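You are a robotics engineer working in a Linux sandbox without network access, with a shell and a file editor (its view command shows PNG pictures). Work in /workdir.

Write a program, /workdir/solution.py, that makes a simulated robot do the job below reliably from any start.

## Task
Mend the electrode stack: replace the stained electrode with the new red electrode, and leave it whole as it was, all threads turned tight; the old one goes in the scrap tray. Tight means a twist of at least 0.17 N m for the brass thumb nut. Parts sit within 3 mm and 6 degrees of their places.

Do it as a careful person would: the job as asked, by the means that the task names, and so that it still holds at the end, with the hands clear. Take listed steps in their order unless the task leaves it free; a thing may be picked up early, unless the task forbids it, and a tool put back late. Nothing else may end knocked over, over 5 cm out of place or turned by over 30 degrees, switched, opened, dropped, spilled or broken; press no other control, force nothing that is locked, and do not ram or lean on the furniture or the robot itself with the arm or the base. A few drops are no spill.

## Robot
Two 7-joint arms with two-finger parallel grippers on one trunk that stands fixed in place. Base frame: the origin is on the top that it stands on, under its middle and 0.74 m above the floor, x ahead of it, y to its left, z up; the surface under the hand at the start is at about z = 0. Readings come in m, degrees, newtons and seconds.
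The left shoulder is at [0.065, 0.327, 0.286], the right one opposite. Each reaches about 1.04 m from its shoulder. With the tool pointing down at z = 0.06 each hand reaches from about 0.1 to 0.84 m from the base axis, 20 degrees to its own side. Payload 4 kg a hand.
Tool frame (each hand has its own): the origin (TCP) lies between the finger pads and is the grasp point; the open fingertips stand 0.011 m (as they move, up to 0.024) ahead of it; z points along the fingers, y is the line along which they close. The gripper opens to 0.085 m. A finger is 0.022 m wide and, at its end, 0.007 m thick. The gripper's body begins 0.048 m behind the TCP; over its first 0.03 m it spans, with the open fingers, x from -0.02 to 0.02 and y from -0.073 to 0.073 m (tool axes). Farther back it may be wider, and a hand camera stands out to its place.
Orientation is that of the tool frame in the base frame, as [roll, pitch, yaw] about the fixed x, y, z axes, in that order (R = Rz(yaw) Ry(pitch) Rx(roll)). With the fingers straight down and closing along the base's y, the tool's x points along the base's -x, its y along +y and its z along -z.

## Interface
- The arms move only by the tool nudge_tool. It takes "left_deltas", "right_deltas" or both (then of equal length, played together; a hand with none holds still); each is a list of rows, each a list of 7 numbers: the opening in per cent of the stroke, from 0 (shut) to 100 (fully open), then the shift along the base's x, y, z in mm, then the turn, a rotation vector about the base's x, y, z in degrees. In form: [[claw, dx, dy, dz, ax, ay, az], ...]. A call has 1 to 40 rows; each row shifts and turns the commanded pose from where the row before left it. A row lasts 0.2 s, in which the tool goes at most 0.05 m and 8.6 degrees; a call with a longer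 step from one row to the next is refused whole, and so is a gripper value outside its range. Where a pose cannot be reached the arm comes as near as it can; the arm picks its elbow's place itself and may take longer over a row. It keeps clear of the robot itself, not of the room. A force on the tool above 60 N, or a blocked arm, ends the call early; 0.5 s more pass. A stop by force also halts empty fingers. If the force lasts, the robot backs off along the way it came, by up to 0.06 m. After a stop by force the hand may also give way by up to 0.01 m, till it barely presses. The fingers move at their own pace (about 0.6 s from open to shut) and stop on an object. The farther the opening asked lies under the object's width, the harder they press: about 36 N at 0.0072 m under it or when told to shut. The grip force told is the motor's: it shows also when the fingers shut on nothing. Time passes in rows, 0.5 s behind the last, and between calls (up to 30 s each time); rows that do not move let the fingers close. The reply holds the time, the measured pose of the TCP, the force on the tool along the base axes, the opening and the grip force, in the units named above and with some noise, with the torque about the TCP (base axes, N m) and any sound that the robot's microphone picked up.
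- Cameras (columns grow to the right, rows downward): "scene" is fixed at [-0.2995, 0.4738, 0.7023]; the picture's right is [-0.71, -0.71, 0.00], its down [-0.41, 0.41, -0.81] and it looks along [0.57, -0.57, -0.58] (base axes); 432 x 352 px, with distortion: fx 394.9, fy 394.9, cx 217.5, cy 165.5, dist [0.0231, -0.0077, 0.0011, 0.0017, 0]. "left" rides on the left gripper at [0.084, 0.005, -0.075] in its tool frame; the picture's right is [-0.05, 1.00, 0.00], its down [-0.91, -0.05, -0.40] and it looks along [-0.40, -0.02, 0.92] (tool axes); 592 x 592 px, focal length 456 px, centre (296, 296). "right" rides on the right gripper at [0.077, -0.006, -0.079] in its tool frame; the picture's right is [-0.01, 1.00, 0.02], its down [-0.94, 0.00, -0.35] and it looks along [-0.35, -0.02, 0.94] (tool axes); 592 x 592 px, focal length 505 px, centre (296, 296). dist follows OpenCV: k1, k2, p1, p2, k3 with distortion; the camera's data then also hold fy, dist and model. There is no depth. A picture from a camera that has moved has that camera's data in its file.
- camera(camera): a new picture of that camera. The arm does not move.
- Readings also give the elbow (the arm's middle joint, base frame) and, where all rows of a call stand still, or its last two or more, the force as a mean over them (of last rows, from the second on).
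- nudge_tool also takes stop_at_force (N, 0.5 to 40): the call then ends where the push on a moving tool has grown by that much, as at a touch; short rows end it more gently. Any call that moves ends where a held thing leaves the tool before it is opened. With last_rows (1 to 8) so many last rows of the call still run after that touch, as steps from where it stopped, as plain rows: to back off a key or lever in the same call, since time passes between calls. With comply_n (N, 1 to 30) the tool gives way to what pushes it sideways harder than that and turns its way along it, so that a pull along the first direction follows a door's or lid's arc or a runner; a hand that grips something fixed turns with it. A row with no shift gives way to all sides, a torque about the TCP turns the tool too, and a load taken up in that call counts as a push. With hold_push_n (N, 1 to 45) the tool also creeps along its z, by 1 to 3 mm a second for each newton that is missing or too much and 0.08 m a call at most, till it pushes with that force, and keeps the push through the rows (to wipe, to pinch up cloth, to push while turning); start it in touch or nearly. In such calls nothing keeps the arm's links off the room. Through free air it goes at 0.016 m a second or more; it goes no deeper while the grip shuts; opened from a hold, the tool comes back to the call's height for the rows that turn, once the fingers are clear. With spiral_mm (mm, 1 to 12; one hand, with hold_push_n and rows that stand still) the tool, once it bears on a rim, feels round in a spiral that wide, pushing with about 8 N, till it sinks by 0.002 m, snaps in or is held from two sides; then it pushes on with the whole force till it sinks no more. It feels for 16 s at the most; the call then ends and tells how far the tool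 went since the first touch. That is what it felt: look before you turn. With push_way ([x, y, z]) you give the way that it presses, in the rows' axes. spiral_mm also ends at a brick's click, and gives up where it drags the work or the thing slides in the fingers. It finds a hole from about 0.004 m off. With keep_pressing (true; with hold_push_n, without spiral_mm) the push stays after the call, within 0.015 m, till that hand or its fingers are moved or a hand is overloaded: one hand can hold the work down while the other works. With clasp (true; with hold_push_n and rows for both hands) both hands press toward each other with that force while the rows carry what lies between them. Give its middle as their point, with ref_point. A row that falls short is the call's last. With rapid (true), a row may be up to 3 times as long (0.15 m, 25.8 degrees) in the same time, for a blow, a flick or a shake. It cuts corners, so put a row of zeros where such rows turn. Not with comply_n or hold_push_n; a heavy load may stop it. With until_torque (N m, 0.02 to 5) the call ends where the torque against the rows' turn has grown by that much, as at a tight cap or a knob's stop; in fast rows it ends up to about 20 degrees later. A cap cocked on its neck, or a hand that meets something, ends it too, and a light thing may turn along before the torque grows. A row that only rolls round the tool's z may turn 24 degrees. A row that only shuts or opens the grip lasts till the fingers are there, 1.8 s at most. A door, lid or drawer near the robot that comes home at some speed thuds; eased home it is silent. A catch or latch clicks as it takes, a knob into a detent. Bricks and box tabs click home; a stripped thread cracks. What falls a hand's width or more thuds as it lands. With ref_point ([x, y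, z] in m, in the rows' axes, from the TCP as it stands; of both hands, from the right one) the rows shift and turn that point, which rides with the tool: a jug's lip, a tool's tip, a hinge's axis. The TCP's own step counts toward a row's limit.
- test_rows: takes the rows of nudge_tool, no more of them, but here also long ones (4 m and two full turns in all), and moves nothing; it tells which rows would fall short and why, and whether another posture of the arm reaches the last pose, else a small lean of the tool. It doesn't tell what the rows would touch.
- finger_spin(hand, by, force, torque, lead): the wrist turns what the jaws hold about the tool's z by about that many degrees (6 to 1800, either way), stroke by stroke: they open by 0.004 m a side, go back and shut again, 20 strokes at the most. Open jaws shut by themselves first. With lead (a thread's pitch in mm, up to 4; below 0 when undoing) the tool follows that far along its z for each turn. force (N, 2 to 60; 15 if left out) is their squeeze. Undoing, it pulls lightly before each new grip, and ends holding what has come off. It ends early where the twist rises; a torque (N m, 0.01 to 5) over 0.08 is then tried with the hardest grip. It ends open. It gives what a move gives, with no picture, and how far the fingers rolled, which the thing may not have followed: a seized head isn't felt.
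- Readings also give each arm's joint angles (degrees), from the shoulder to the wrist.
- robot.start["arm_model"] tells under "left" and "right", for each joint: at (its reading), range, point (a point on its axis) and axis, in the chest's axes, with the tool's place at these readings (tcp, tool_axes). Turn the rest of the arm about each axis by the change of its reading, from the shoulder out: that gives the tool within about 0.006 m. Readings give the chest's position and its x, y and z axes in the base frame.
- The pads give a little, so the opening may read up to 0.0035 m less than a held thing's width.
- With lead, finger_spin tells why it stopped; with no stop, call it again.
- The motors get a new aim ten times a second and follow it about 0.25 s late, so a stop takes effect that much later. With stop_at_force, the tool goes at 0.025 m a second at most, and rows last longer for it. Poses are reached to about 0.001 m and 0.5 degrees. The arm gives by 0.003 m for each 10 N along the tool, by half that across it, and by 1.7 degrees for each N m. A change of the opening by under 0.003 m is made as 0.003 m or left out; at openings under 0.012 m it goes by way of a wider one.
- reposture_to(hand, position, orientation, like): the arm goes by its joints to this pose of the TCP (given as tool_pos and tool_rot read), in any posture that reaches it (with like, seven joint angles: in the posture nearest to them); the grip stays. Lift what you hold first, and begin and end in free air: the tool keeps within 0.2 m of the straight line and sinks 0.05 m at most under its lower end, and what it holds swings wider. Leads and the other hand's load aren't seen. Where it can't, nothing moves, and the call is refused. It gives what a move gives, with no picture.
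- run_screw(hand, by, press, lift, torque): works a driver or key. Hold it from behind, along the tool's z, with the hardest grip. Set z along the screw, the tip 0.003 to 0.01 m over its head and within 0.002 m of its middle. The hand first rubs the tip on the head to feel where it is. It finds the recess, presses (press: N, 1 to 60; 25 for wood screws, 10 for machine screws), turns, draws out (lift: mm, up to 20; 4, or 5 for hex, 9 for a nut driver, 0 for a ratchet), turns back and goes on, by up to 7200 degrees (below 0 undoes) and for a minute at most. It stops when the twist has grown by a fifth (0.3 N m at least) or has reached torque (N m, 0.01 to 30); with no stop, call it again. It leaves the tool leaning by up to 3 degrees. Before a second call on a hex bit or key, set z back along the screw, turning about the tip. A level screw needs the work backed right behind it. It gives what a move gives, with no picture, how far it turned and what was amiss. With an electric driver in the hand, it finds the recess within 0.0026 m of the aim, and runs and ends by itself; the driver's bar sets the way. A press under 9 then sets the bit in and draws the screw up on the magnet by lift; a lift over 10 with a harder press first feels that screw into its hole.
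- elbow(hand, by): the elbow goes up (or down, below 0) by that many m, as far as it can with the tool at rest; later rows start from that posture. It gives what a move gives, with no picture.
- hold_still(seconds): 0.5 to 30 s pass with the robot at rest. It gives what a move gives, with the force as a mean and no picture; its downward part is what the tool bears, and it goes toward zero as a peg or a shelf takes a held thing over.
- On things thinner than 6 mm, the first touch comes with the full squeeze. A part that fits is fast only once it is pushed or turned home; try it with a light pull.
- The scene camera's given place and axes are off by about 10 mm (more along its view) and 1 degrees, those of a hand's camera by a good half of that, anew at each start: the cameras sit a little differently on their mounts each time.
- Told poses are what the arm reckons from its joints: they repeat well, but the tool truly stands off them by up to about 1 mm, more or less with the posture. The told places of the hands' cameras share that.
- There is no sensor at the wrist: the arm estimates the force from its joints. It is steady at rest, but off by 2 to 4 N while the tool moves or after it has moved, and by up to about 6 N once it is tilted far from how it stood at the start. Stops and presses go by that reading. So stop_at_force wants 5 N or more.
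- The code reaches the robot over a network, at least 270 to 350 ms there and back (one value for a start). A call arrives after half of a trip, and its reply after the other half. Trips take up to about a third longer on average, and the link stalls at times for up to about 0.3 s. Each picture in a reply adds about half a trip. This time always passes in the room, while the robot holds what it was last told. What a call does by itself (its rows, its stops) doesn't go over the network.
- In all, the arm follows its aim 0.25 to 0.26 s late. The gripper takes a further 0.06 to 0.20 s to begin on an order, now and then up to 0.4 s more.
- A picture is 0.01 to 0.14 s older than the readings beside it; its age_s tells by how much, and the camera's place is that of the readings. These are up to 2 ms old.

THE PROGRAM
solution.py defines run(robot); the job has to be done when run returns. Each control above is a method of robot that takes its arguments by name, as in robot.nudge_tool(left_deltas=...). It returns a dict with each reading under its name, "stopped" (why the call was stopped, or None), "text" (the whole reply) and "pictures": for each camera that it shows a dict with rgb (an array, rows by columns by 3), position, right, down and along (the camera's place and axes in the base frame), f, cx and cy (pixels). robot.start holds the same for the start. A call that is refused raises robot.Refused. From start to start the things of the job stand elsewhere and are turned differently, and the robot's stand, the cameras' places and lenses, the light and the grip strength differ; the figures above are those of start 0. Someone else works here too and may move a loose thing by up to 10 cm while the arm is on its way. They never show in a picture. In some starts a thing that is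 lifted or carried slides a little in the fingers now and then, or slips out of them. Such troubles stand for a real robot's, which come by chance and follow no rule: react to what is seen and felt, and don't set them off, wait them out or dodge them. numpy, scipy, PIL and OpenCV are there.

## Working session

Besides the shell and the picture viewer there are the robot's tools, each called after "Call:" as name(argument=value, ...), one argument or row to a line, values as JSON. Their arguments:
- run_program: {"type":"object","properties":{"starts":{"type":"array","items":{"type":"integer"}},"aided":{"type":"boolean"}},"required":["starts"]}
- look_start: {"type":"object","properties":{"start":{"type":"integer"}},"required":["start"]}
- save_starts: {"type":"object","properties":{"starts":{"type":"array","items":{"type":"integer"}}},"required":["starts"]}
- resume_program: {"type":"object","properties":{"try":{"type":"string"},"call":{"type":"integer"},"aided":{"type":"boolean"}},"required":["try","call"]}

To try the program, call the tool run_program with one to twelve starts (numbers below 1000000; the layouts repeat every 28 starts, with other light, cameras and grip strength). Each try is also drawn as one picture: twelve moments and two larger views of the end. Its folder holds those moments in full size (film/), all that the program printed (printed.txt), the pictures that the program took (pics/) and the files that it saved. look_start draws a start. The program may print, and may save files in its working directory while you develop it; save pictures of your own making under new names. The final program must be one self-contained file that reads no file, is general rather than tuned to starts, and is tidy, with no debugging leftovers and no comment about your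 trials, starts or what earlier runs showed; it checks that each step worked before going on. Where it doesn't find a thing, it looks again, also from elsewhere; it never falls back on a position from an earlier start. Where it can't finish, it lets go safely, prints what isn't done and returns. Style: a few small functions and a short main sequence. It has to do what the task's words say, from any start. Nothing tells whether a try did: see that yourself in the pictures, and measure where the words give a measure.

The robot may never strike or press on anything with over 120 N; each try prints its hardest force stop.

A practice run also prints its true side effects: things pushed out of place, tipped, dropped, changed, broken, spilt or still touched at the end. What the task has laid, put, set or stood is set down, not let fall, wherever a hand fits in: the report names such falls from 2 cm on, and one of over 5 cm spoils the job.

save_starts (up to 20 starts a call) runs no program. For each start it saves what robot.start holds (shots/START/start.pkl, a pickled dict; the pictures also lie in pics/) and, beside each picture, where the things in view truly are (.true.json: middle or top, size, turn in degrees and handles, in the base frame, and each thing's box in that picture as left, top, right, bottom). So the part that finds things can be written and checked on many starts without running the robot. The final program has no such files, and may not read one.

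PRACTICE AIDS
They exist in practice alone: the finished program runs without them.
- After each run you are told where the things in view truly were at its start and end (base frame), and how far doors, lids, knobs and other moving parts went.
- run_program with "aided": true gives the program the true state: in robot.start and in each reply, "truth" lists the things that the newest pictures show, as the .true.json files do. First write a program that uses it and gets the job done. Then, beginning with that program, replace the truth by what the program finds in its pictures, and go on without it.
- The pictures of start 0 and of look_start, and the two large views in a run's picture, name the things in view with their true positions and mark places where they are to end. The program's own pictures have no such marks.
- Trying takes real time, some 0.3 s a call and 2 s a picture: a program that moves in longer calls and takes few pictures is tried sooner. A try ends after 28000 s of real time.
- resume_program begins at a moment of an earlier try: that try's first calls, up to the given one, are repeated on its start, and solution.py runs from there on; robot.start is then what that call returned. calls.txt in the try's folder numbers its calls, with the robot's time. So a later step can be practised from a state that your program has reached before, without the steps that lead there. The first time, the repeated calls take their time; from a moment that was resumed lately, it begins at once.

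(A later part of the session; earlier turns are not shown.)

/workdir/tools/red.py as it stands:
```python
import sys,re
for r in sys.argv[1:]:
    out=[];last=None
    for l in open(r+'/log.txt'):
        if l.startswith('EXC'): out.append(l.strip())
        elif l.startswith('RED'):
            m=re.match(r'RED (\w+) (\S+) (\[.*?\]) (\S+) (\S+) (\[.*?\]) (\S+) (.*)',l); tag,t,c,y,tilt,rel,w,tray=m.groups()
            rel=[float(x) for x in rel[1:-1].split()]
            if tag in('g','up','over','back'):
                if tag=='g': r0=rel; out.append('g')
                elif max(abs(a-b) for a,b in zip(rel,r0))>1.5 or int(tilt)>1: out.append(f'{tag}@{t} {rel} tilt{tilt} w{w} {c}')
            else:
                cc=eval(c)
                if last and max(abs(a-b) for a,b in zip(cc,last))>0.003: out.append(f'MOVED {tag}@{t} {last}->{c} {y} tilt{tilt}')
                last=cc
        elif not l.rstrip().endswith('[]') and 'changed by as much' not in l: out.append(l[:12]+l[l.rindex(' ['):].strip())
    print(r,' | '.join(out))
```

Call:
run_program(
  starts=[3,5,9,10,13,16,17,22,23,27],
  aided=true,
)

```text
start 3: the program ran to its end; ended at 202 s after 131 calls; force stops 0; side effects: none; picture: runs/016_start3/film.png
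truly, at the start (base frame, m): white electrode middle [0.32, 0.002, 0.018], turned -77.0 degrees; green electrode middle [0.32, 0.002, 0.035], turned -77.0 degrees; red electrode middle [0.185, 0.056, 0.004], turned 133.0 degrees; yellow electrode middle [0.32, 0.002, 0.065], turned -77.0 degrees; purple electrode middle [0.32, 0.002, 0.081], turned -77.0 degrees; blue electrode middle [0.32, 0.002, 0.096], turned -77.0 degrees; clamp bar middle [0.32, 0.002, 0.11], turned -77.0 degrees; brass thumb nut middle [0.312, 0.038, 0.122], turned -77.0 degrees; brass thumb nut middle [0.329, -0.033, 0.124], turned 32.0 degrees; stained electrode middle [0.32, 0.002, 0.05], turned -77.0 degrees; scrap tray inside top [0.31, -0.223, 0.0], turned -115.0 degrees; spares case middle [0.596, -0.385, 0.022], turned -101.0 degrees; scrap tray middle [0.31, -0.223, 0.008], turned -115.0 degrees; leaflet middle [0.575, -0.003, 0.129], turned -80.0 degrees
truly, at the end (base frame, m): white electrode middle [0.32, 0.002, 0.018], turned -77.0 degrees; green electrode middle [0.32, 0.002, 0.035], turned -77.0 degrees; red electrode middle [0.188, 0.059, 0.004], turned 133.0 degrees; yellow electrode middle [0.32, 0.002, 0.065], turned -77.0 degrees; purple electrode middle [0.32, 0.002, 0.081], turned -77.0 degrees; blue electrode middle [0.32, 0.002, 0.096], turned -77.0 degrees; clamp bar middle [0.32, 0.002, 0.11], turned -77.0 degrees; brass thumb nut middle [0.312, 0.038, 0.122], turned -77.0 degrees; brass thumb nut middle [0.329, -0.033, 0.124], turned 32.0 degrees; stained electrode middle [0.32, 0.002, 0.05], turned -77.0 degrees; scrap tray inside top [0.31, -0.223, 0.0], turned -115.0 degrees; scrap tray middle [0.31, -0.223, 0.008], turned -115.0 degrees; leaflet middle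 [0.575, -0.003, 0.129], turned -80.0 degrees

start 5: the program ran to its end; ended at 195 s after 131 calls; force stops 0; side effects: none; picture: runs/016_start5/film.png
truly, at the start (base frame, m): white electrode middle [0.297, -0.09, 0.021], turned -82.0 degrees; green electrode middle [0.297, -0.09, 0.038], turned -82.0 degrees; red electrode middle [0.338, 0.171, 0.006], turned -96.0 degrees; yellow electrode middle [0.297, -0.09, 0.07], turned -82.0 degrees; purple electrode middle [0.297, -0.09, 0.085], turned -82.0 degrees; blue electrode middle [0.297, -0.09, 0.101], turned -82.0 degrees; clamp bar middle [0.297, -0.09, 0.115], turned -82.0 degrees; brass thumb nut middle [0.291, -0.052, 0.128], turned -82.0 degrees; brass thumb nut middle [0.302, -0.127, 0.128], turned -82.0 degrees; stained electrode middle [0.297, -0.09, 0.054], turned -82.0 degrees; leaflet middle [0.554, -0.16, 0.131], turned -90.0 degrees; scrap tray middle [0.221, -0.263, 0.011], turned -107.0 degrees; spares case middle [0.559, -0.552, 0.022], turned -85.0 degrees
truly, at the end (base frame, m): white electrode middle [0.297, -0.09, 0.021], turned -82.0 degrees; green electrode middle [0.297, -0.09, 0.038], turned -82.0 degrees; red electrode middle [0.336, 0.172, 0.006], turned -96.0 degrees; yellow electrode middle [0.297, -0.09, 0.07], turned -82.0 degrees; purple electrode middle [0.297, -0.09, 0.085], turned -82.0 degrees; blue electrode middle [0.297, -0.09, 0.101], turned -82.0 degrees; clamp bar middle [0.297, -0.09, 0.115], turned -82.0 degrees; brass thumb nut middle [0.291, -0.052, 0.128], turned -82.0 degrees; brass thumb nut middle [0.302, -0.127, 0.128], turned -82.0 degrees; stained electrode middle [0.297, -0.09, 0.054], turned -82.0 degrees; service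 case middle [0.359, 0.391, 0.035], turned -81.0 degrees; leaflet middle [0.554, -0.16, 0.131], turned -90.0 degrees

start 9: the program ran to its end; ended at 215 s after 132 calls; force stops 0; side effects: none; picture: runs/016_start9/film.png
truly, at the start (base frame, m): white electrode middle [0.251, -0.005, 0.02], turned -95.0 degrees; green electrode middle [0.251, -0.005, 0.037], turned -95.0 degrees; red electrode middle [0.202, 0.173, 0.004], turned 179.0 degrees; yellow electrode middle [0.251, -0.005, 0.07], turned -95.0 degrees; purple electrode middle [0.251, -0.005, 0.087], turned -95.0 degrees; blue electrode middle [0.251, -0.005, 0.104], turned -95.0 degrees; clamp bar middle [0.251, -0.005, 0.118], turned -95.0 degrees; brass thumb nut middle [0.255, 0.034, 0.133], turned 164.0 degrees; brass thumb nut middle [0.247, -0.045, 0.132], turned -95.0 degrees; stained electrode middle [0.251, -0.005, 0.054], turned -95.0 degrees; scrap tray inside top [0.091, -0.152, 0.0], turned -78.0 degrees; leaflet middle [0.477, 0.038, 0.129], turned -96.0 degrees; service case middle [0.466, 0.456, 0.034], turned -95.0 degrees; spares case middle [0.407, -0.456, 0.022], turned -111.0 degrees
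truly, at the end (base frame, m): white electrode middle [0.251, -0.005, 0.02], turned -95.0 degrees; green electrode middle [0.251, -0.005, 0.037], turned -95.0 degrees; red electrode middle [0.209, 0.205, 0.004], turned -177.0 degrees; yellow electrode middle [0.251, -0.005, 0.07], turned -95.0 degrees; purple electrode middle [0.251, -0.005, 0.087], turned -95.0 degrees; blue electrode middle [0.251, -0.005, 0.104], turned -95.0 degrees; clamp bar middle [0.251, -0.005, 0.118], turned -95.0 degrees; brass thumb nut middle [0.255, 0.034, 0.133], turned 164.0 degrees; brass thumb nut middle [0.247, -0.045, 0.132], turned -95.0 degrees; stained electrode middle [0.251, -0.005, 0.054], turned -95.0 degrees; scrap tray inside top [0.091, -0.152, 0.0], turned -78.0 degrees; leaflet middle [0.477, 0.038, 0.129], turned -96.0 degrees; service case middle [0.466, 0.456, 0.034], turned -95.0 degrees

start 10: the program ran to its end; ended at 197 s after 131 calls; force stops 0; side effects: none; picture: runs/016_start10/film.png
truly, at the start (base frame, m): white electrode middle [0.323, 0.042, 0.015], turned -100.0 degrees; green electrode middle [0.323, 0.042, 0.032], turned -100.0 degrees; red electrode middle [0.223, 0.129, 0.0], turned -112.0 degrees; yellow electrode middle [0.323, 0.042, 0.064], turned -100.0 degrees; purple electrode middle [0.323, 0.042, 0.08], turned -100.0 degrees; blue electrode middle [0.323, 0.042, 0.096], turned -100.0 degrees; clamp bar middle [0.323, 0.042, 0.11], turned -100.0 degrees; brass thumb nut middle [0.329, 0.08, 0.124], turned 157.0 degrees; brass thumb nut middle [0.316, 0.004, 0.124], turned -100.0 degrees; stained electrode middle [0.323, 0.042, 0.048], turned -100.0 degrees; scrap tray inside top [0.159, -0.09,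 -0.004], turned -100.0 degrees; leaflet middle [0.574, 0.06, 0.124], turned -89.0 degrees; service case middle [0.619, 0.492, 0.029], turned -89.0 degrees; spares case middle [0.38, -0.422, 0.018], turned -59.0 degrees; scrap tray middle [0.159, -0.09, 0.004], turned -100.0 degrees
truly, at the end (base frame, m): white electrode middle [0.323, 0.042, 0.015], turned -100.0 degrees; green electrode middle [0.323, 0.042, 0.032], turned -100.0 degrees; red electrode middle [0.225, 0.132, 0.0], turned -112.0 degrees; yellow electrode middle [0.323, 0.042, 0.064], turned -100.0 degrees; purple electrode middle [0.323, 0.042, 0.08], turned -100.0 degrees; blue electrode middle [0.323, 0.042, 0.096], turned -100.0 degrees; clamp bar middle [0.323, 0.042, 0.11], turned -100.0 degrees; brass thumb nut middle [0.329, 0.08, 0.124], turned 157.0 degrees; brass thumb nut middle [0.316, 0.004, 0.124], turned -100.0 degrees; stained electrode middle [0.323, 0.042, 0.048], turned -100.0 degrees; scrap tray inside top [0.159, -0.09, -0.004], turned -100.0 degrees; scrap tray middle [0.159, -0.09, 0.004], turned -100.0 degrees; leaflet middle [0.574, 0.06, 0.124], turned -89.0 degrees

start 13: the program ran to its end; ended at 206 s after 131 calls; force stops 0; side effects: none; picture: runs/016_start13/film.png
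truly, at the start (base frame, m): white electrode middle [0.296, 0.03, 0.022], turned -78.0 degrees; green electrode middle [0.296, 0.03, 0.038], turned -78.0 degrees; red electrode middle [0.177, 0.194, 0.007], turned 176.0 degrees; yellow electrode middle [0.296, 0.03, 0.069], turned -78.0 degrees; purple electrode middle [0.296, 0.03, 0.085], turned -78.0 degrees; blue electrode middle [0.296, 0.03, 0.101], turned -78.0 degrees; clamp bar middle [0.296, 0.03, 0.114], turned -78.0 degrees; brass thumb nut middle [0.288, 0.066, 0.128], turned -144.0 degrees; brass thumb nut middle [0.303, -0.007, 0.128], turned 152.0 degrees; stained electrode middle [0.296, 0.03, 0.054], turned -78.0 degrees; scrap tray inside top [0.2, -0.186, 0.003], turned -57.0 degrees; leaflet middle [0.436, 0.192, 0.132], turned -79.0 degrees; scrap tray middle [0.2, -0.186, 0.011], turned -57.0 degrees
truly, at the end (base frame, m): white electrode middle [0.296, 0.03, 0.022], turned -78.0 degrees; green electrode middle [0.296, 0.03, 0.038], turned -78.0 degrees; red electrode middle [0.178, 0.197, 0.007], turned 176.0 degrees; yellow electrode middle [0.296, 0.03, 0.069], turned -78.0 degrees; purple electrode middle [0.296, 0.03, 0.085], turned -78.0 degrees; blue electrode middle [0.296, 0.03, 0.101], turned -78.0 degrees; clamp bar middle [0.296, 0.03, 0.114], turned -78.0 degrees; brass thumb nut middle [0.288, 0.066, 0.128], turned -144.0 degrees; brass thumb nut middle [0.303, -0.007, 0.128], turned 152.0 degrees; stained electrode middle [0.296, 0.03, 0.054], turned -78.0 degrees; scrap tray inside top [0.2, -0.186, 0.003], turned -57.0 degrees; leaflet middle [0.436, 0.192, 0.132], turned -79.0 degrees; service case middle [0.379, 0.526, 0.033], turned -73.0 degrees

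start 16: the program ran to its end; ended at 170 s after 117 calls; force stops 0; side effects: none; picture: runs/016_start16/film.png
truly, at the start (base frame, m): white electrode middle [0.318, 0.014, 0.019], turned -104.0 degrees; green electrode middle [0.318, 0.014, 0.036], turned -104.0 degrees; red electrode middle [0.101, 0.107, 0.003], turned -141.0 degrees; yellow electrode middle [0.318, 0.014, 0.07], turned -104.0 degrees; purple electrode middle [0.318, 0.014, 0.086], turned -104.0 degrees; blue electrode middle [0.318, 0.014, 0.103], turned -104.0 degrees; clamp bar middle [0.318, 0.014, 0.118], turned -104.0 degrees; brass thumb nut middle [0.328, 0.052, 0.132], turned -92.0 degrees; brass thumb nut middle [0.309, -0.025, 0.134], turned -30.0 degrees; stained electrode middle [0.318, 0.014, 0.053], turned -104.0 degrees; scrap tray inside top [0.149, -0.047, -0.001], turned -86.0 degrees; leaflet middle [0.521, 0.083, 0.127], turned -101.0 degrees; service case middle [0.6, 0.438, 0.03], turned -104.0 degrees; scrap tray middle [0.149, -0.047, 0.008], turned -86.0 degrees
truly, at the end (base frame, m): white electrode middle [0.318, 0.014, 0.019], turned -104.0 degrees; green electrode middle [0.318, 0.014, 0.036], turned -104.0 degrees; red electrode middle [0.185, 0.107, 0.003], turned -141.0 degrees; yellow electrode middle [0.318, 0.014, 0.07], turned -104.0 degrees; purple electrode middle [0.318, 0.014, 0.086], turned -104.0 degrees; blue electrode middle [0.318, 0.014, 0.103], turned -104.0 degrees; clamp bar middle [0.318, 0.014, 0.118], turned -104.0 degrees; brass thumb nut middle [0.328, 0.052, 0.132], turned -92.0 degrees; brass thumb nut middle [0.309, -0.025, 0.134], turned -30.0 degrees; stained electrode middle [0.318, 0.014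, 0.053], turned -104.0 degrees; scrap tray inside top [0.149, -0.047, -0.001], turned -86.0 degrees; scrap tray middle [0.149, -0.047, 0.008], turned -86.0 degrees; leaflet middle [0.521, 0.083, 0.127], turned -101.0 degrees

start 17: the program ran to its end; ended at 188 s after 124 calls; force stops 0; side effects: none; picture: runs/016_start17/film.png
truly, at the start (base frame, m): white electrode middle [0.252, 0.009, 0.014], turned -95.0 degrees; green electrode middle [0.252, 0.009, 0.031], turned -95.0 degrees; red electrode middle [0.279, 0.146, -0.001], turned 101.0 degrees; yellow electrode middle [0.252, 0.009, 0.062], turned -95.0 degrees; purple electrode middle [0.252, 0.009, 0.078], turned -95.0 degrees; blue electrode middle [0.252, 0.009, 0.093], turned -95.0 degrees; clamp bar middle [0.252, 0.009, 0.107], turned -95.0 degrees; brass thumb nut middle [0.256, 0.046, 0.121], turned -60.0 degrees; brass thumb nut middle [0.249, -0.028, 0.122], turned 132.0 degrees; stained electrode middle [0.252, 0.009, 0.046], turned -95.0 degrees; leaflet middle [0.483, -0.056, 0.124], turned -97.0 degrees; service case middle [0.472, 0.435, 0.025], turned -84.0 degrees
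truly, at the end (base frame, m): white electrode middle [0.252, 0.009, 0.014], turned -95.0 degrees; green electrode middle [0.252, 0.009, 0.031], turned -95.0 degrees; red electrode middle [0.281, 0.145, -0.001], turned 104.0 degrees; yellow electrode middle [0.252, 0.009, 0.062], turned -95.0 degrees; purple electrode middle [0.252, 0.009, 0.078], turned -95.0 degrees; blue electrode middle [0.252, 0.009, 0.093], turned -95.0 degrees; clamp bar middle [0.252, 0.009, 0.107], turned -95.0 degrees; brass thumb nut middle [0.256, 0.046, 0.121], turned -60.0 degrees; brass thumb nut middle [0.249, -0.028, 0.122], turned 132.0 degrees; stained electrode middle [0.252, 0.009, 0.046], turned -95.0 degrees; scrap tray inside top [0.139, -0.153, -0.005], turned -134.0 degrees; leaflet middle [0.483, -0.056, 0.124], turned -97.0 degrees; service case middle [0.472, 0.435, 0.025], turned -84.0 degrees; scrap tray middle [0.139, -0.153, 0.004], turned -134.0 degrees

start 22: the program ran to its end; ended at 198 s after 131 calls; force stops 0; side effects: none; picture: runs/016_start22/film.png
truly, at the start (base frame, m): white electrode middle [0.311, 0.011, 0.013], turned -82.0 degrees; green electrode middle [0.311, 0.011, 0.029], turned -82.0 degrees; red electrode middle [0.207, 0.139, -0.001], turned 1.0 degrees; yellow electrode middle [0.311, 0.011, 0.059], turned -82.0 degrees; purple electrode middle [0.311, 0.011, 0.074], turned -82.0 degrees; blue electrode middle [0.311, 0.011, 0.089], turned -82.0 degrees; clamp bar middle [0.311, 0.011, 0.102], turned -82.0 degrees; brass thumb nut middle [0.306, 0.047, 0.116], turned -120.0 degrees; brass thumb nut middle [0.316, -0.024, 0.115], turned 172.0 degrees; stained electrode middle [0.311, 0.011, 0.044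], turned -82.0 degrees; scrap tray inside top [0.2, -0.169, -0.004], turned -89.0 degrees; leaflet middle [0.548, 0.116, 0.125], turned -89.0 degrees; spares case middle [0.526, -0.409, 0.018], turned -111.0 degrees; service case middle [0.451, 0.472, 0.028], turned -94.0 degrees; scrap tray middle [0.2, -0.169, 0.004], turned -89.0 degrees
truly, at the end (base frame, m): white electrode middle [0.311, 0.011, 0.013], turned -82.0 degrees; green electrode middle [0.311, 0.011, 0.029], turned -82.0 degrees; red electrode middle [0.208, 0.143, -0.001], turned 1.0 degrees; yellow electrode middle [0.311, 0.011, 0.059], turned -82.0 degrees; purple electrode middle [0.311, 0.011, 0.074], turned -82.0 degrees; blue electrode middle [0.311, 0.011, 0.089], turned -82.0 degrees; clamp bar middle [0.311, 0.011, 0.102], turned -82.0 degrees; brass thumb nut middle [0.306, 0.047, 0.116], turned -120.0 degrees; brass thumb nut middle [0.316, -0.024, 0.115], turned 172.0 degrees; stained electrode middle [0.311, 0.011, 0.044], turned -82.0 degrees; scrap tray inside top [0.2, -0.169, -0.004], turned -89.0 degrees; leaflet middle [0.548, 0.116, 0.125], turned -89.0 degrees; scrap tray middle [0.2, -0.169, 0.004], turned -89.0 degrees

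start 23: the program ran to its end; ended at 210 s after 131 calls; force stops 0; side effects: none; picture: runs/016_start23/film.png
truly, at the start (base frame, m): white electrode middle [0.322, -0.093, 0.015], turned -75.0 degrees; green electrode middle [0.322, -0.093, 0.032], turned -75.0 degrees; red electrode middle [0.208, 0.125, -0.001], turned 179.0 degrees; yellow electrode middle [0.322, -0.093, 0.066], turned -75.0 degrees; purple electrode middle [0.322, -0.093, 0.082], turned -75.0 degrees; blue electrode middle [0.322, -0.093, 0.099], turned -75.0 degrees; clamp bar middle [0.322, -0.093, 0.113], turned -75.0 degrees; brass thumb nut middle [0.312, -0.055, 0.128], turned -16.0 degrees; brass thumb nut middle [0.332, -0.131, 0.129], turned 80.0 degrees; stained electrode middle [0.322, -0.093, 0.049], turned -75.0 degrees; scrap tray inside top [0.341, -0.321, -0.005], turned -39.0 degrees; leaflet middle [0.571, 0.027, 0.124], turned -70.0 degrees; spares case middle [0.569, -0.556, 0.015], turned -82.0 degrees; scrap tray middle [0.341, -0.321, 0.004], turned -39.0 degrees
truly, at the end (base frame, m): white electrode middle [0.322, -0.093, 0.015], turned -75.0 degrees; green electrode middle [0.322, -0.093, 0.032], turned -75.0 degrees; red electrode middle [0.209, 0.124, -0.001], turned 179.0 degrees; yellow electrode middle [0.322, -0.093, 0.066], turned -75.0 degrees; purple electrode middle [0.322, -0.093, 0.082], turned -75.0 degrees; blue electrode middle [0.322, -0.093, 0.099], turned -75.0 degrees; clamp bar middle [0.322, -0.093, 0.113], turned -75.0 degrees; brass thumb nut middle [0.312, -0.055, 0.128], turned -16.0 degrees; brass thumb nut middle [0.332, -0.131, 0.129], turned 80.0 degrees; stained electrode middle [0.322, -0.093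, 0.049], turned -75.0 degrees; leaflet middle [0.571, 0.027, 0.124], turned -70.0 degrees; service case middle [0.371, 0.439, 0.023], turned -75.0 degrees

start 27: the program ran to its end; ended at 196 s after 131 calls; force stops 0; side effects: none; picture: runs/016_start27/film.png
truly, at the start (base frame, m): white electrode middle [0.313, 0.008, 0.024], turned -84.0 degrees; green electrode middle [0.313, 0.008, 0.042], turned -84.0 degrees; red electrode middle [0.297, 0.202, 0.008], turned 9.0 degrees; yellow electrode middle [0.313, 0.008, 0.076], turned -84.0 degrees; purple electrode middle [0.313, 0.008, 0.093], turned -84.0 degrees; blue electrode middle [0.313, 0.008, 0.11], turned -84.0 degrees; clamp bar middle [0.313, 0.008, 0.125], turned -84.0 degrees; brass thumb nut middle [0.309, 0.048, 0.139], turned -84.0 degrees; brass thumb nut middle [0.317, -0.033, 0.139], turned -84.0 degrees; stained electrode middle [0.313, 0.008, 0.059], turned -84.0 degrees; leaflet middle [0.523, -0.051, 0.132], turned -97.0 degrees; spares case middle [0.562, -0.406, 0.025], turned -90.0 degrees; scrap tray middle [0.187, -0.184, 0.013], turned -122.0 degrees
truly, at the end (base frame, m): white electrode middle [0.313, 0.008, 0.024], turned -84.0 degrees; green electrode middle [0.313, 0.008, 0.042], turned -84.0 degrees; red electrode middle [0.298, 0.206, 0.008], turned 9.0 degrees; yellow electrode middle [0.313, 0.008, 0.076], turned -84.0 degrees; purple electrode middle [0.313, 0.008, 0.093], turned -84.0 degrees; blue electrode middle [0.313, 0.008, 0.11], turned -84.0 degrees; clamp bar middle [0.313, 0.008, 0.125], turned -84.0 degrees; brass thumb nut middle [0.309, 0.048, 0.139], turned -84.0 degrees; brass thumb nut middle [0.317, -0.033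, 0.139], turned -84.0 degrees; stained electrode middle [0.313, 0.008, 0.059], turned -84.0 degrees; scrap tray inside top [0.187, -0.184, 0.004], turned -122.0 degrees; leaflet middle [0.523, -0.051, 0.132], turned -97.0 degrees; service case middle [0.48, 0.514, 0.033], turned -79.0 degrees
```

```bash
cd /workdir; python3 tools/red.py runs/016*
```

```text
runs/016_start10 g | g | g | g | g
runs/016_start13 g | g | g | g | g
runs/016_start16 MOVED r2@59.3 [0.101, 0.107, 0.003]->[0.182, 0.107, 0.003] -141.0 tilt0 | g | over@75.8 [-1.0, 0.0, 23.0] tilt0 w0.0312 [0.318, 0.013, 0.18] | back@78.2 [-1.0, -0.0, 22.0] tilt0 w0.0312 [0.182, 0.107, 0.181] | g | over@101.8 [-0.0, -0.0, 23.0] tilt0 w0.0312 [0.318, 0.013, 0.179] | back@104.0 [0.0, 0.0, 23.0] tilt0 w0.0312 [0.182, 0.108, 0.18] | g | g | up@155.5 [0.0, -0.0, 23.0] tilt0 w0.0312 [0.185, 0.107, 0.18] | over@157.8 [0.0, -0.0, 23.0] tilt0 w0.0312 [0.318, 0.014, 0.18] | back@160.1 [0.0, -0.0, 26.0] tilt0 w0.0312 [0.183, 0.108, 0.177]
runs/016_start17 g | g | g | to t 126.5 [['stopped in row 4 (right hand): the held thing left the tool; the commanded pose is now the measured one'] | up@126.5 [1.0, 0.0, 117.0] tilt0 w0.0 [0.281, 0.145, -0.001] | g | g
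runs/016_start22 g | over@67.9 [1.0, -0.0, 21.0] tilt0 w0.0281 [0.311, 0.012, 0.166] | back@71.9 [-0.0, -1.0, 22.0] tilt0 w0.0281 [0.207, 0.14, 0.177] | g | g | g | g
runs/016_start23 g | g | over@105.4 [-2.0, -1.0, 19.0] tilt1 w0.0311 [0.321, -0.095, 0.178] | g | g | over@166.2 [-1.0, -1.0, 20.0] tilt0 w0.0311 [0.322, -0.094, 0.178] | g
runs/016_start27 g | g | g | up@121.2 [0.0, -1.0, 18.0] tilt0 w0.0318 [0.298, 0.204, 0.19] | g | g
runs/016_start3 g | g | g | g | g
runs/016_start5 go t 1.9 [0.['left hand out of reach, approached as far as the arm can: row 4 (row 4: joint 6 at its end (1 is at the shoulder); short by 0.007 m and 0.0 degrees)'] | g | g | back@101.2 [1.0, 0.0, 18.0] tilt0 w0.0296 [0.337, 0.172, 0.187] | g | g | g
runs/016_start9 g | to t 77.4 [0['heard: thud', 'stopped in row 3 (right hand): the held thing left the tool; the commanded pose is now the measured one'] | MOVED after@92.6 [0.202, 0.173, 0.004]->[0.211, 0.203, 0.004] -177.0 tilt0 | g | g | g | up@166.7 [-1.0, -1.0, 22.0] tilt0 w0.0308 [0.208, 0.203, 0.182] | over@170.4 [-1.0, 0.0, 21.0] tilt0 w0.0308 [0.252, -0.006, 0.182] | back@174.1 [-1.0, 0.0, 22.0] tilt0 w0.0308 [0.209, 0.203, 0.182] | g
```

```bash
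cd /workdir && ls && cat exp/base.py && cat tools/geo.py tools/truth.py tools/mont.py
```

```text
exp
out
pics
runs
shots
solution.py
start0
tools
import numpy as np, cv2, pickle
from scipy.spatial.transform import Rotation as Rot
np.set_printoptions(precision=4,suppress=True,linewidth=200)
DOWN=np.diag([-1.,1,-1])
def ori(yaw,pitch=0,roll=0): return Rot.from_euler('z',yaw,degrees=True).as_matrix()@Rot.from_euler('yx',[-pitch,roll],degrees=True).as_matrix()@DOWN
SKIP=('time','left_','right_','chest','left joints allow','right joints allow')
class Arm:
    def __init__(s,robot,h): s.r=robot; s.h=h; s.last=robot.start; s.claw=100
    @property
    def p(s): return np.array(s.last[s.h+'_tool_pos'])
    @property
    def R(s): return Rot.from_euler('xyz',s.last[s.h+'_tool_rot'],degrees=True).as_matrix()
    def log(s,tag,r):
        s.last=r; h=s.h
        print(tag,'t',r['time'],s.p,r[h+'_tool_rot'],'F',r[h+'_force'],'T',r[h+'_torque'],'w',r[h+'_gripper_width'],r[h+'_grip_force'],'q',np.round(r[h+'_joint angles']).astype(int),[l for l in r['text'].split('\n') if not l.startswith(SKIP)])
        return r
    def rows(s,rows,tag='rows',**k): return s.log(tag,s.r.nudge_tool(**{s.h+'_deltas':[[float(x) for x in r] for r in rows]},**k))
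    def go(s,p,R=None,step=35,**k):
        d=(np.array(p)-s.p)*1000; w=np.zeros(3) if R is None else Rot.from_matrix(R@s.R.T).as_rotvec(degrees=True)
        n=int(max(np.linalg.norm(d)/step,np.linalg.norm(w)/8))+1
        return s.rows([[s.claw,*(d/n),*(w/n)]]*n,'go',**k)
    def grip(s,mm):
        s.claw=mm/85*100; return s.rows([[s.claw,0,0,0,0,0,0]],'grip')
    def spin(s,**k): return s.log('spin',s.r.finger_spin(hand=s.h,**k))
    def look(s,names=()):
        r=s.r.camera(camera=s.h)
        for t in r.get('truth',[]):
            if any(n in t['name'] for n in names): print('   ',t)
        return r
    def tidy(s,p=None,yaw=None):
        p=s.p if p is None else np.array(p)
        R=s.R if yaw is None else ori(yaw)
        yaw=np.degrees(np.arctan2(-R[1,0],-R[0,0]))
        sg=1 if s.h=='right' else -1
        d=np.degrees(np.arctan2(p[1]+sg*0.33,p[0]-0.06))
        like=[sg*d,20,0,90,0,70,(180+sg*(yaw-d)+180)%360-180]
        return s.log('tidy',s.r.reposture_to(hand=s.h,position=[float(x) for x in p],orientation=[float(x) for x in Rot.from_matrix(R).as_euler('xyz',degrees=True)],like=[float(x) for x in like]))
    def unwrap(s,p,yaw,q7=0):
        sg=1 if s.h=='right' else -1
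        d=np.degrees(np.arctan2(p[1]+sg*0.33,p[0]-0.06))
        m=d-180+sg*q7; return m+(yaw-m+180)%360-180
    def to(s,p,yaw,step=35,**k):
        p=np.array(p,float); R0=s.R
        y0=s.unwrap(s.p,np.degrees(np.arctan2(-R0[1,0],-R0[0,0])),s.last[s.h+'_joint angles'][6]); y1=s.unwrap(p,yaw)
        d=(p-s.p)*1000
        n=int(max(np.linalg.norm(d)/step,abs(y1-y0)/8))+1
        Rs=[R0]+[ori(y0+(y1-y0)*(i+1)/n) for i in range(n)]
        rows=[[s.claw,*(d/n),*Rot.from_matrix(Rs[i+1]@Rs[i].T).as_rotvec(degrees=True)] for i in range(n)]
        for i in range(0,n,40):
            r=s.rows(rows[i:i+40],'to',**k)
            assert 'out of reach' not in r['text']
            if r['stopped']: break
        return r
    def fine(s,p,yaw,tol=0.0002):
        p=np.array(p); out=[]
        for i in range(10):
            e=p-s.p; w=Rot.from_matrix(ori(yaw)@s.R.T).as_rotvec(degrees=True)
            out.append('%.1f/%.1f'%(np.hypot(*e[:2])*1000,np.abs(w).max()))
            if np.hypot(*e[:2])<tol and np.abs(w).max()<0.25: break
            s.last=s.r.nudge_tool(**{s.h+'_deltas':[[float(x) for x in [s.claw,*(e*1000),*w]]]})
        print('FINE',*out)
import pickle,numpy as np,cv2
np.set_printoptions(precision=4,suppress=True,linewidth=200)
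def load(r): return pickle.load(open(f'/workdir/runs/{r}/data.pkl','rb'))
def ray(p,u,v): return p['along']+p['right']*(u-p['cx'])/p['f']+p['down']*(v-p['cy'])/p['f']
def proj(p,X):
    d=np.asarray(X)-p['position']; z=d@p['along']
    return np.stack([p['cx']+p['f']*(d@p['right'])/z,p['cy']+p['f']*(d@p['down'])/z],-1)
import json,pickle,glob
def truth(s):
    T={}
    for c in ('scene','right','left'):
        for t in json.load(open(f'/workdir/shots/{s}/pics/000_{c}.true.json'))['things']:
            k=(t['name'],tuple(t.get('centre',t.get('top',()))))
            T.setdefault(k,dict(t,cams=[]))['cams'].append(c[0])
    return list(T.values())
def start(s): return pickle.load(open(f'/workdir/shots/{s}/start.pkl','rb'))
import sys,cv2,numpy as np,glob,os
def mont(files,out,cols=3,size=592,label=True):
    ims=[]
    for f in files:
        im=cv2.imread(f) if isinstance(f,str) else f
        im=cv2.resize(im,(size,size),interpolation=cv2.INTER_AREA if im.shape[0]>size else cv2.INTER_CUBIC)
        if label and isinstance(f,str): cv2.putText(im,os.path.basename(f)[:-4],(3,14),0,0.5,(0,255,255),1)
        ims.append(im)
    while len(ims)%cols: ims.append(np.zeros_like(ims[0]))
    cv2.imwrite(out,np.vstack([np.hstack(ims[i:i+cols]) for i in range(0,len(ims),cols)]))
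if __name__=='__main__':
    mont(sys.argv[4:],sys.argv[1],int(sys.argv[2]),int(sys.argv[3]))
```

```bash
cd /workdir && cat exp/collect.py | sed -n 1,400p | tail -n 130; ls runs; ls exp
```

```text
import numpy as np, cv2, pickle
from scipy.spatial.transform import Rotation as Rot
np.set_printoptions(precision=4,suppress=True,linewidth=200)
DOWN=np.diag([-1.,1,-1])
def ori(yaw,pitch=0,roll=0): return Rot.from_euler('z',yaw,degrees=True).as_matrix()@Rot.from_euler('yx',[-pitch,roll],degrees=True).as_matrix()@DOWN
SKIP=('time','left_','right_','chest','left joints allow','right joints allow')
class Arm:
    def __init__(s,robot,h): s.r=robot; s.h=h; s.last=robot.start; s.claw=100
    @property
    def p(s): return np.array(s.last[s.h+'_tool_pos'])
    @property
    def R(s): return Rot.from_euler('xyz',s.last[s.h+'_tool_rot'],degrees=True).as_matrix()
    def log(s,tag,r):
        s.last=r; h=s.h
        print(tag,'t',r['time'],s.p,r[h+'_tool_rot'],'F',r[h+'_force'],'T',r[h+'_torque'],'w',r[h+'_gripper_width'],r[h+'_grip_force'],'q',np.round(r[h+'_joint angles']).astype(int),[l for l in r['text'].split('\n') if not l.startswith(SKIP)])
        return r
    def rows(s,rows,tag='rows',**k): return s.log(tag,s.r.nudge_tool(**{s.h+'_deltas':[[float(x) for x in r] for r in rows]},**k))
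    def go(s,p,R=None,step=35,**k):
        d=(np.array(p)-s.p)*1000; w=np.zeros(3) if R is None else Rot.from_matrix(R@s.R.T).as_rotvec(degrees=True)
        n=int(max(np.linalg.norm(d)/step,np.linalg.norm(w)/8))+1
        return s.rows([[s.claw,*(d/n),*(w/n)]]*n,'go',**k)
    def grip(s,mm):
        s.claw=mm/85*100; return s.rows([[s.claw,0,0,0,0,0,0]],'grip')
    def spin(s,**k): return s.log('spin',s.r.finger_spin(hand=s.h,**k))
    def look(s,names=()):
        r=s.r.camera(camera=s.h)
        for t in r.get('truth',[]):
            if any(n in t['name'] for n in names): print('   ',t)
        return r
    def tidy(s,p=None,yaw=None):
        p=s.p if p is None else np.array(p)
        R=s.R if yaw is None else ori(yaw)
        yaw=np.degrees(np.arctan2(-R[1,0],-R[0,0]))
        sg=1 if s.h=='right' else -1
        d=np.degrees(np.arctan2(p[1]+sg*0.33,p[0]-0.06))
        like=[sg*d,20,0,90,0,70,(180+sg*(yaw-d)+180)%360-180]
        return s.log('tidy',s.r.reposture_to(hand=s.h,position=[float(x) for x in p],orientation=[float(x) for x in Rot.from_matrix(R).as_euler('xyz',degrees=True)],like=[float(x) for x in like]))
    def unwrap(s,p,yaw,q7=0):
        sg=1 if s.h=='right' else -1
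        d=np.degrees(np.arctan2(p[1]+sg*0.33,p[0]-0.06))
        m=d-180+sg*q7; return m+(yaw-m+180)%360-180
    def to(s,p,yaw,step=35,**k):
        p=np.array(p,float); R0=s.R
        y0=s.unwrap(s.p,np.degrees(np.arctan2(-R0[1,0],-R0[0,0])),s.last[s.h+'_joint angles'][6]); y1=s.unwrap(p,yaw)
        d=(p-s.p)*1000
        n=int(max(np.linalg.norm(d)/step,abs(y1-y0)/8))+1
        Rs=[R0]+[ori(y0+(y1-y0)*(i+1)/n) for i in range(n)]
        rows=[[s.claw,*(d/n),*Rot.from_matrix(Rs[i+1]@Rs[i].T).as_rotvec(degrees=True)] for i in range(n)]
        for i in range(0,n,40):
            r=s.rows(rows[i:i+40],'to',**k)
            assert 'out of reach' not in r['text']
            if r['stopped']: break
        return r
    def fine(s,p,yaw,tol=0.0002):
        p=np.array(p); out=[]
        for i in range(10):
            e=p-s.p; w=Rot.from_matrix(ori(yaw)@s.R.T).as_rotvec(degrees=True)
            out.append('%.1f/%.1f'%(np.hypot(*e[:2])*1000,np.abs(w).max()))
            if np.hypot(*e[:2])<tol and np.abs(w).max()<0.25: break
            s.last=s.r.nudge_tool(**{s.h+'_deltas':[[float(x) for x in [s.claw,*(e*1000),*w]]]})
        print('FINE',*out)
def run(robot):
    global print
    T={t['name']:t for t in robot.start['truth']}
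    c=np.array(T['clamp bar']['centre']); yaw=T['clamp bar']['yaw']
    print=lambda *a: open('log.txt','a').write(' '.join(map(str,a))+'\n')
    L=Arm(robot,'left'); A=Arm(robot,'right'); data=[]
    def snap(tag,arm=A):
        r=arm.look(); data.append(dict(tag=tag,pic=r['pictures'][arm.h],p=A.p,R=A.R,truth=r['truth'])); T.update({t['name']:t for t in r['truth']})
        e=T.get('red electrode')
        if e: print('RED',tag,A.last['time'],e['centre'],e['yaw'],e['tilt'],np.round(A.R.T@(e['centre']-A.p)*1000),A.last['right_gripper_width'],T.get('scrap tray',{}).get('centre'))
    L.go([L.p[0],L.p[1],0.48]); A.go([A.p[0],A.p[1],0.45])
    L.tidy([0.12,0.62,0.5],180)
    A.tidy([0.34,-0.25,0.40],-120); snap('s')
    for p,y in [([0.26,-0.02],-90),([0.33,0.1],-170),([0.27,0.2],-100),([0.18,0.15],-30),([0.2,-0.08],0)]:
        A.to([*p,0.37],y); snap('s')
    for dz,dy in [(0.16,90),(0.075,90),(0.085,0),(0.16,0),(0.16,-90),(0.075,-90),(0.085,-160),(0.16,-160)]:
        A.to(c+[0,0,dz],yaw+dy); snap('c')
    try:
      for k in range(5):
        e=T['red electrode']; q=np.array(e['centre']); y=(e['yaw']+200)%180-200
        if e['tilt']%180>5 and e['tilt']%180<175: break
        A.claw=55
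        A.to(q+[0,0,0.2],y); snap('r1'); e=T['red electrode']; q=np.array(e['centre']); y=(e['yaw']+200)%180-200
        A.to(q+[0,0,0.2],y); A.to(q+[0,0,0.07],y); snap('r2')
        if np.linalg.norm(T['red electrode']['centre']-q)>0.003: A.to(q+[0,0,0.2],y); continue
        A.to(q+[0,0,0.019],y,step=10); snap('r3'); A.grip(0); snap('g')
        A.to(q+[0,0,0.2],y); snap('up')
        if A.last['right_gripper_width']>0.02: A.to(c+[0,0,0.085],yaw); snap('over')
        if A.last['right_gripper_width']>0.02: A.to(q+[0,0,0.2],y); snap('back')
        if A.last['right_gripper_width']>0.02: A.to(q+[0,0,0.04],y); A.to(q+[0,0,0.01],y,step=2,stop_at_force=6); A.grip(47)
        A.claw=55; A.go([*A.p[:2],0.25]); snap('after')
    except Exception as ex: print('EXC',repr(ex))
    pickle.dump(data,open('data.pkl','wb'))
003_start0
004_start0
005_start0
007_start0
008_start0
009_start0
010_start0
011_start0
012_start0
013_start0
013_start1
013_start14
013_start15
013_start19
013_start20
014_start10
014_start13
014_start16
014_start17
014_start2
014_start22
014_start23
014_start27
014_start3
014_start5
014_start8
014_start9
015_start2
015_start8
016_start10
016_start13
016_start16
016_start17
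016_start22
016_start23
016_start27
016_start3
016_start5
016_start9
base.py
collect.py
```

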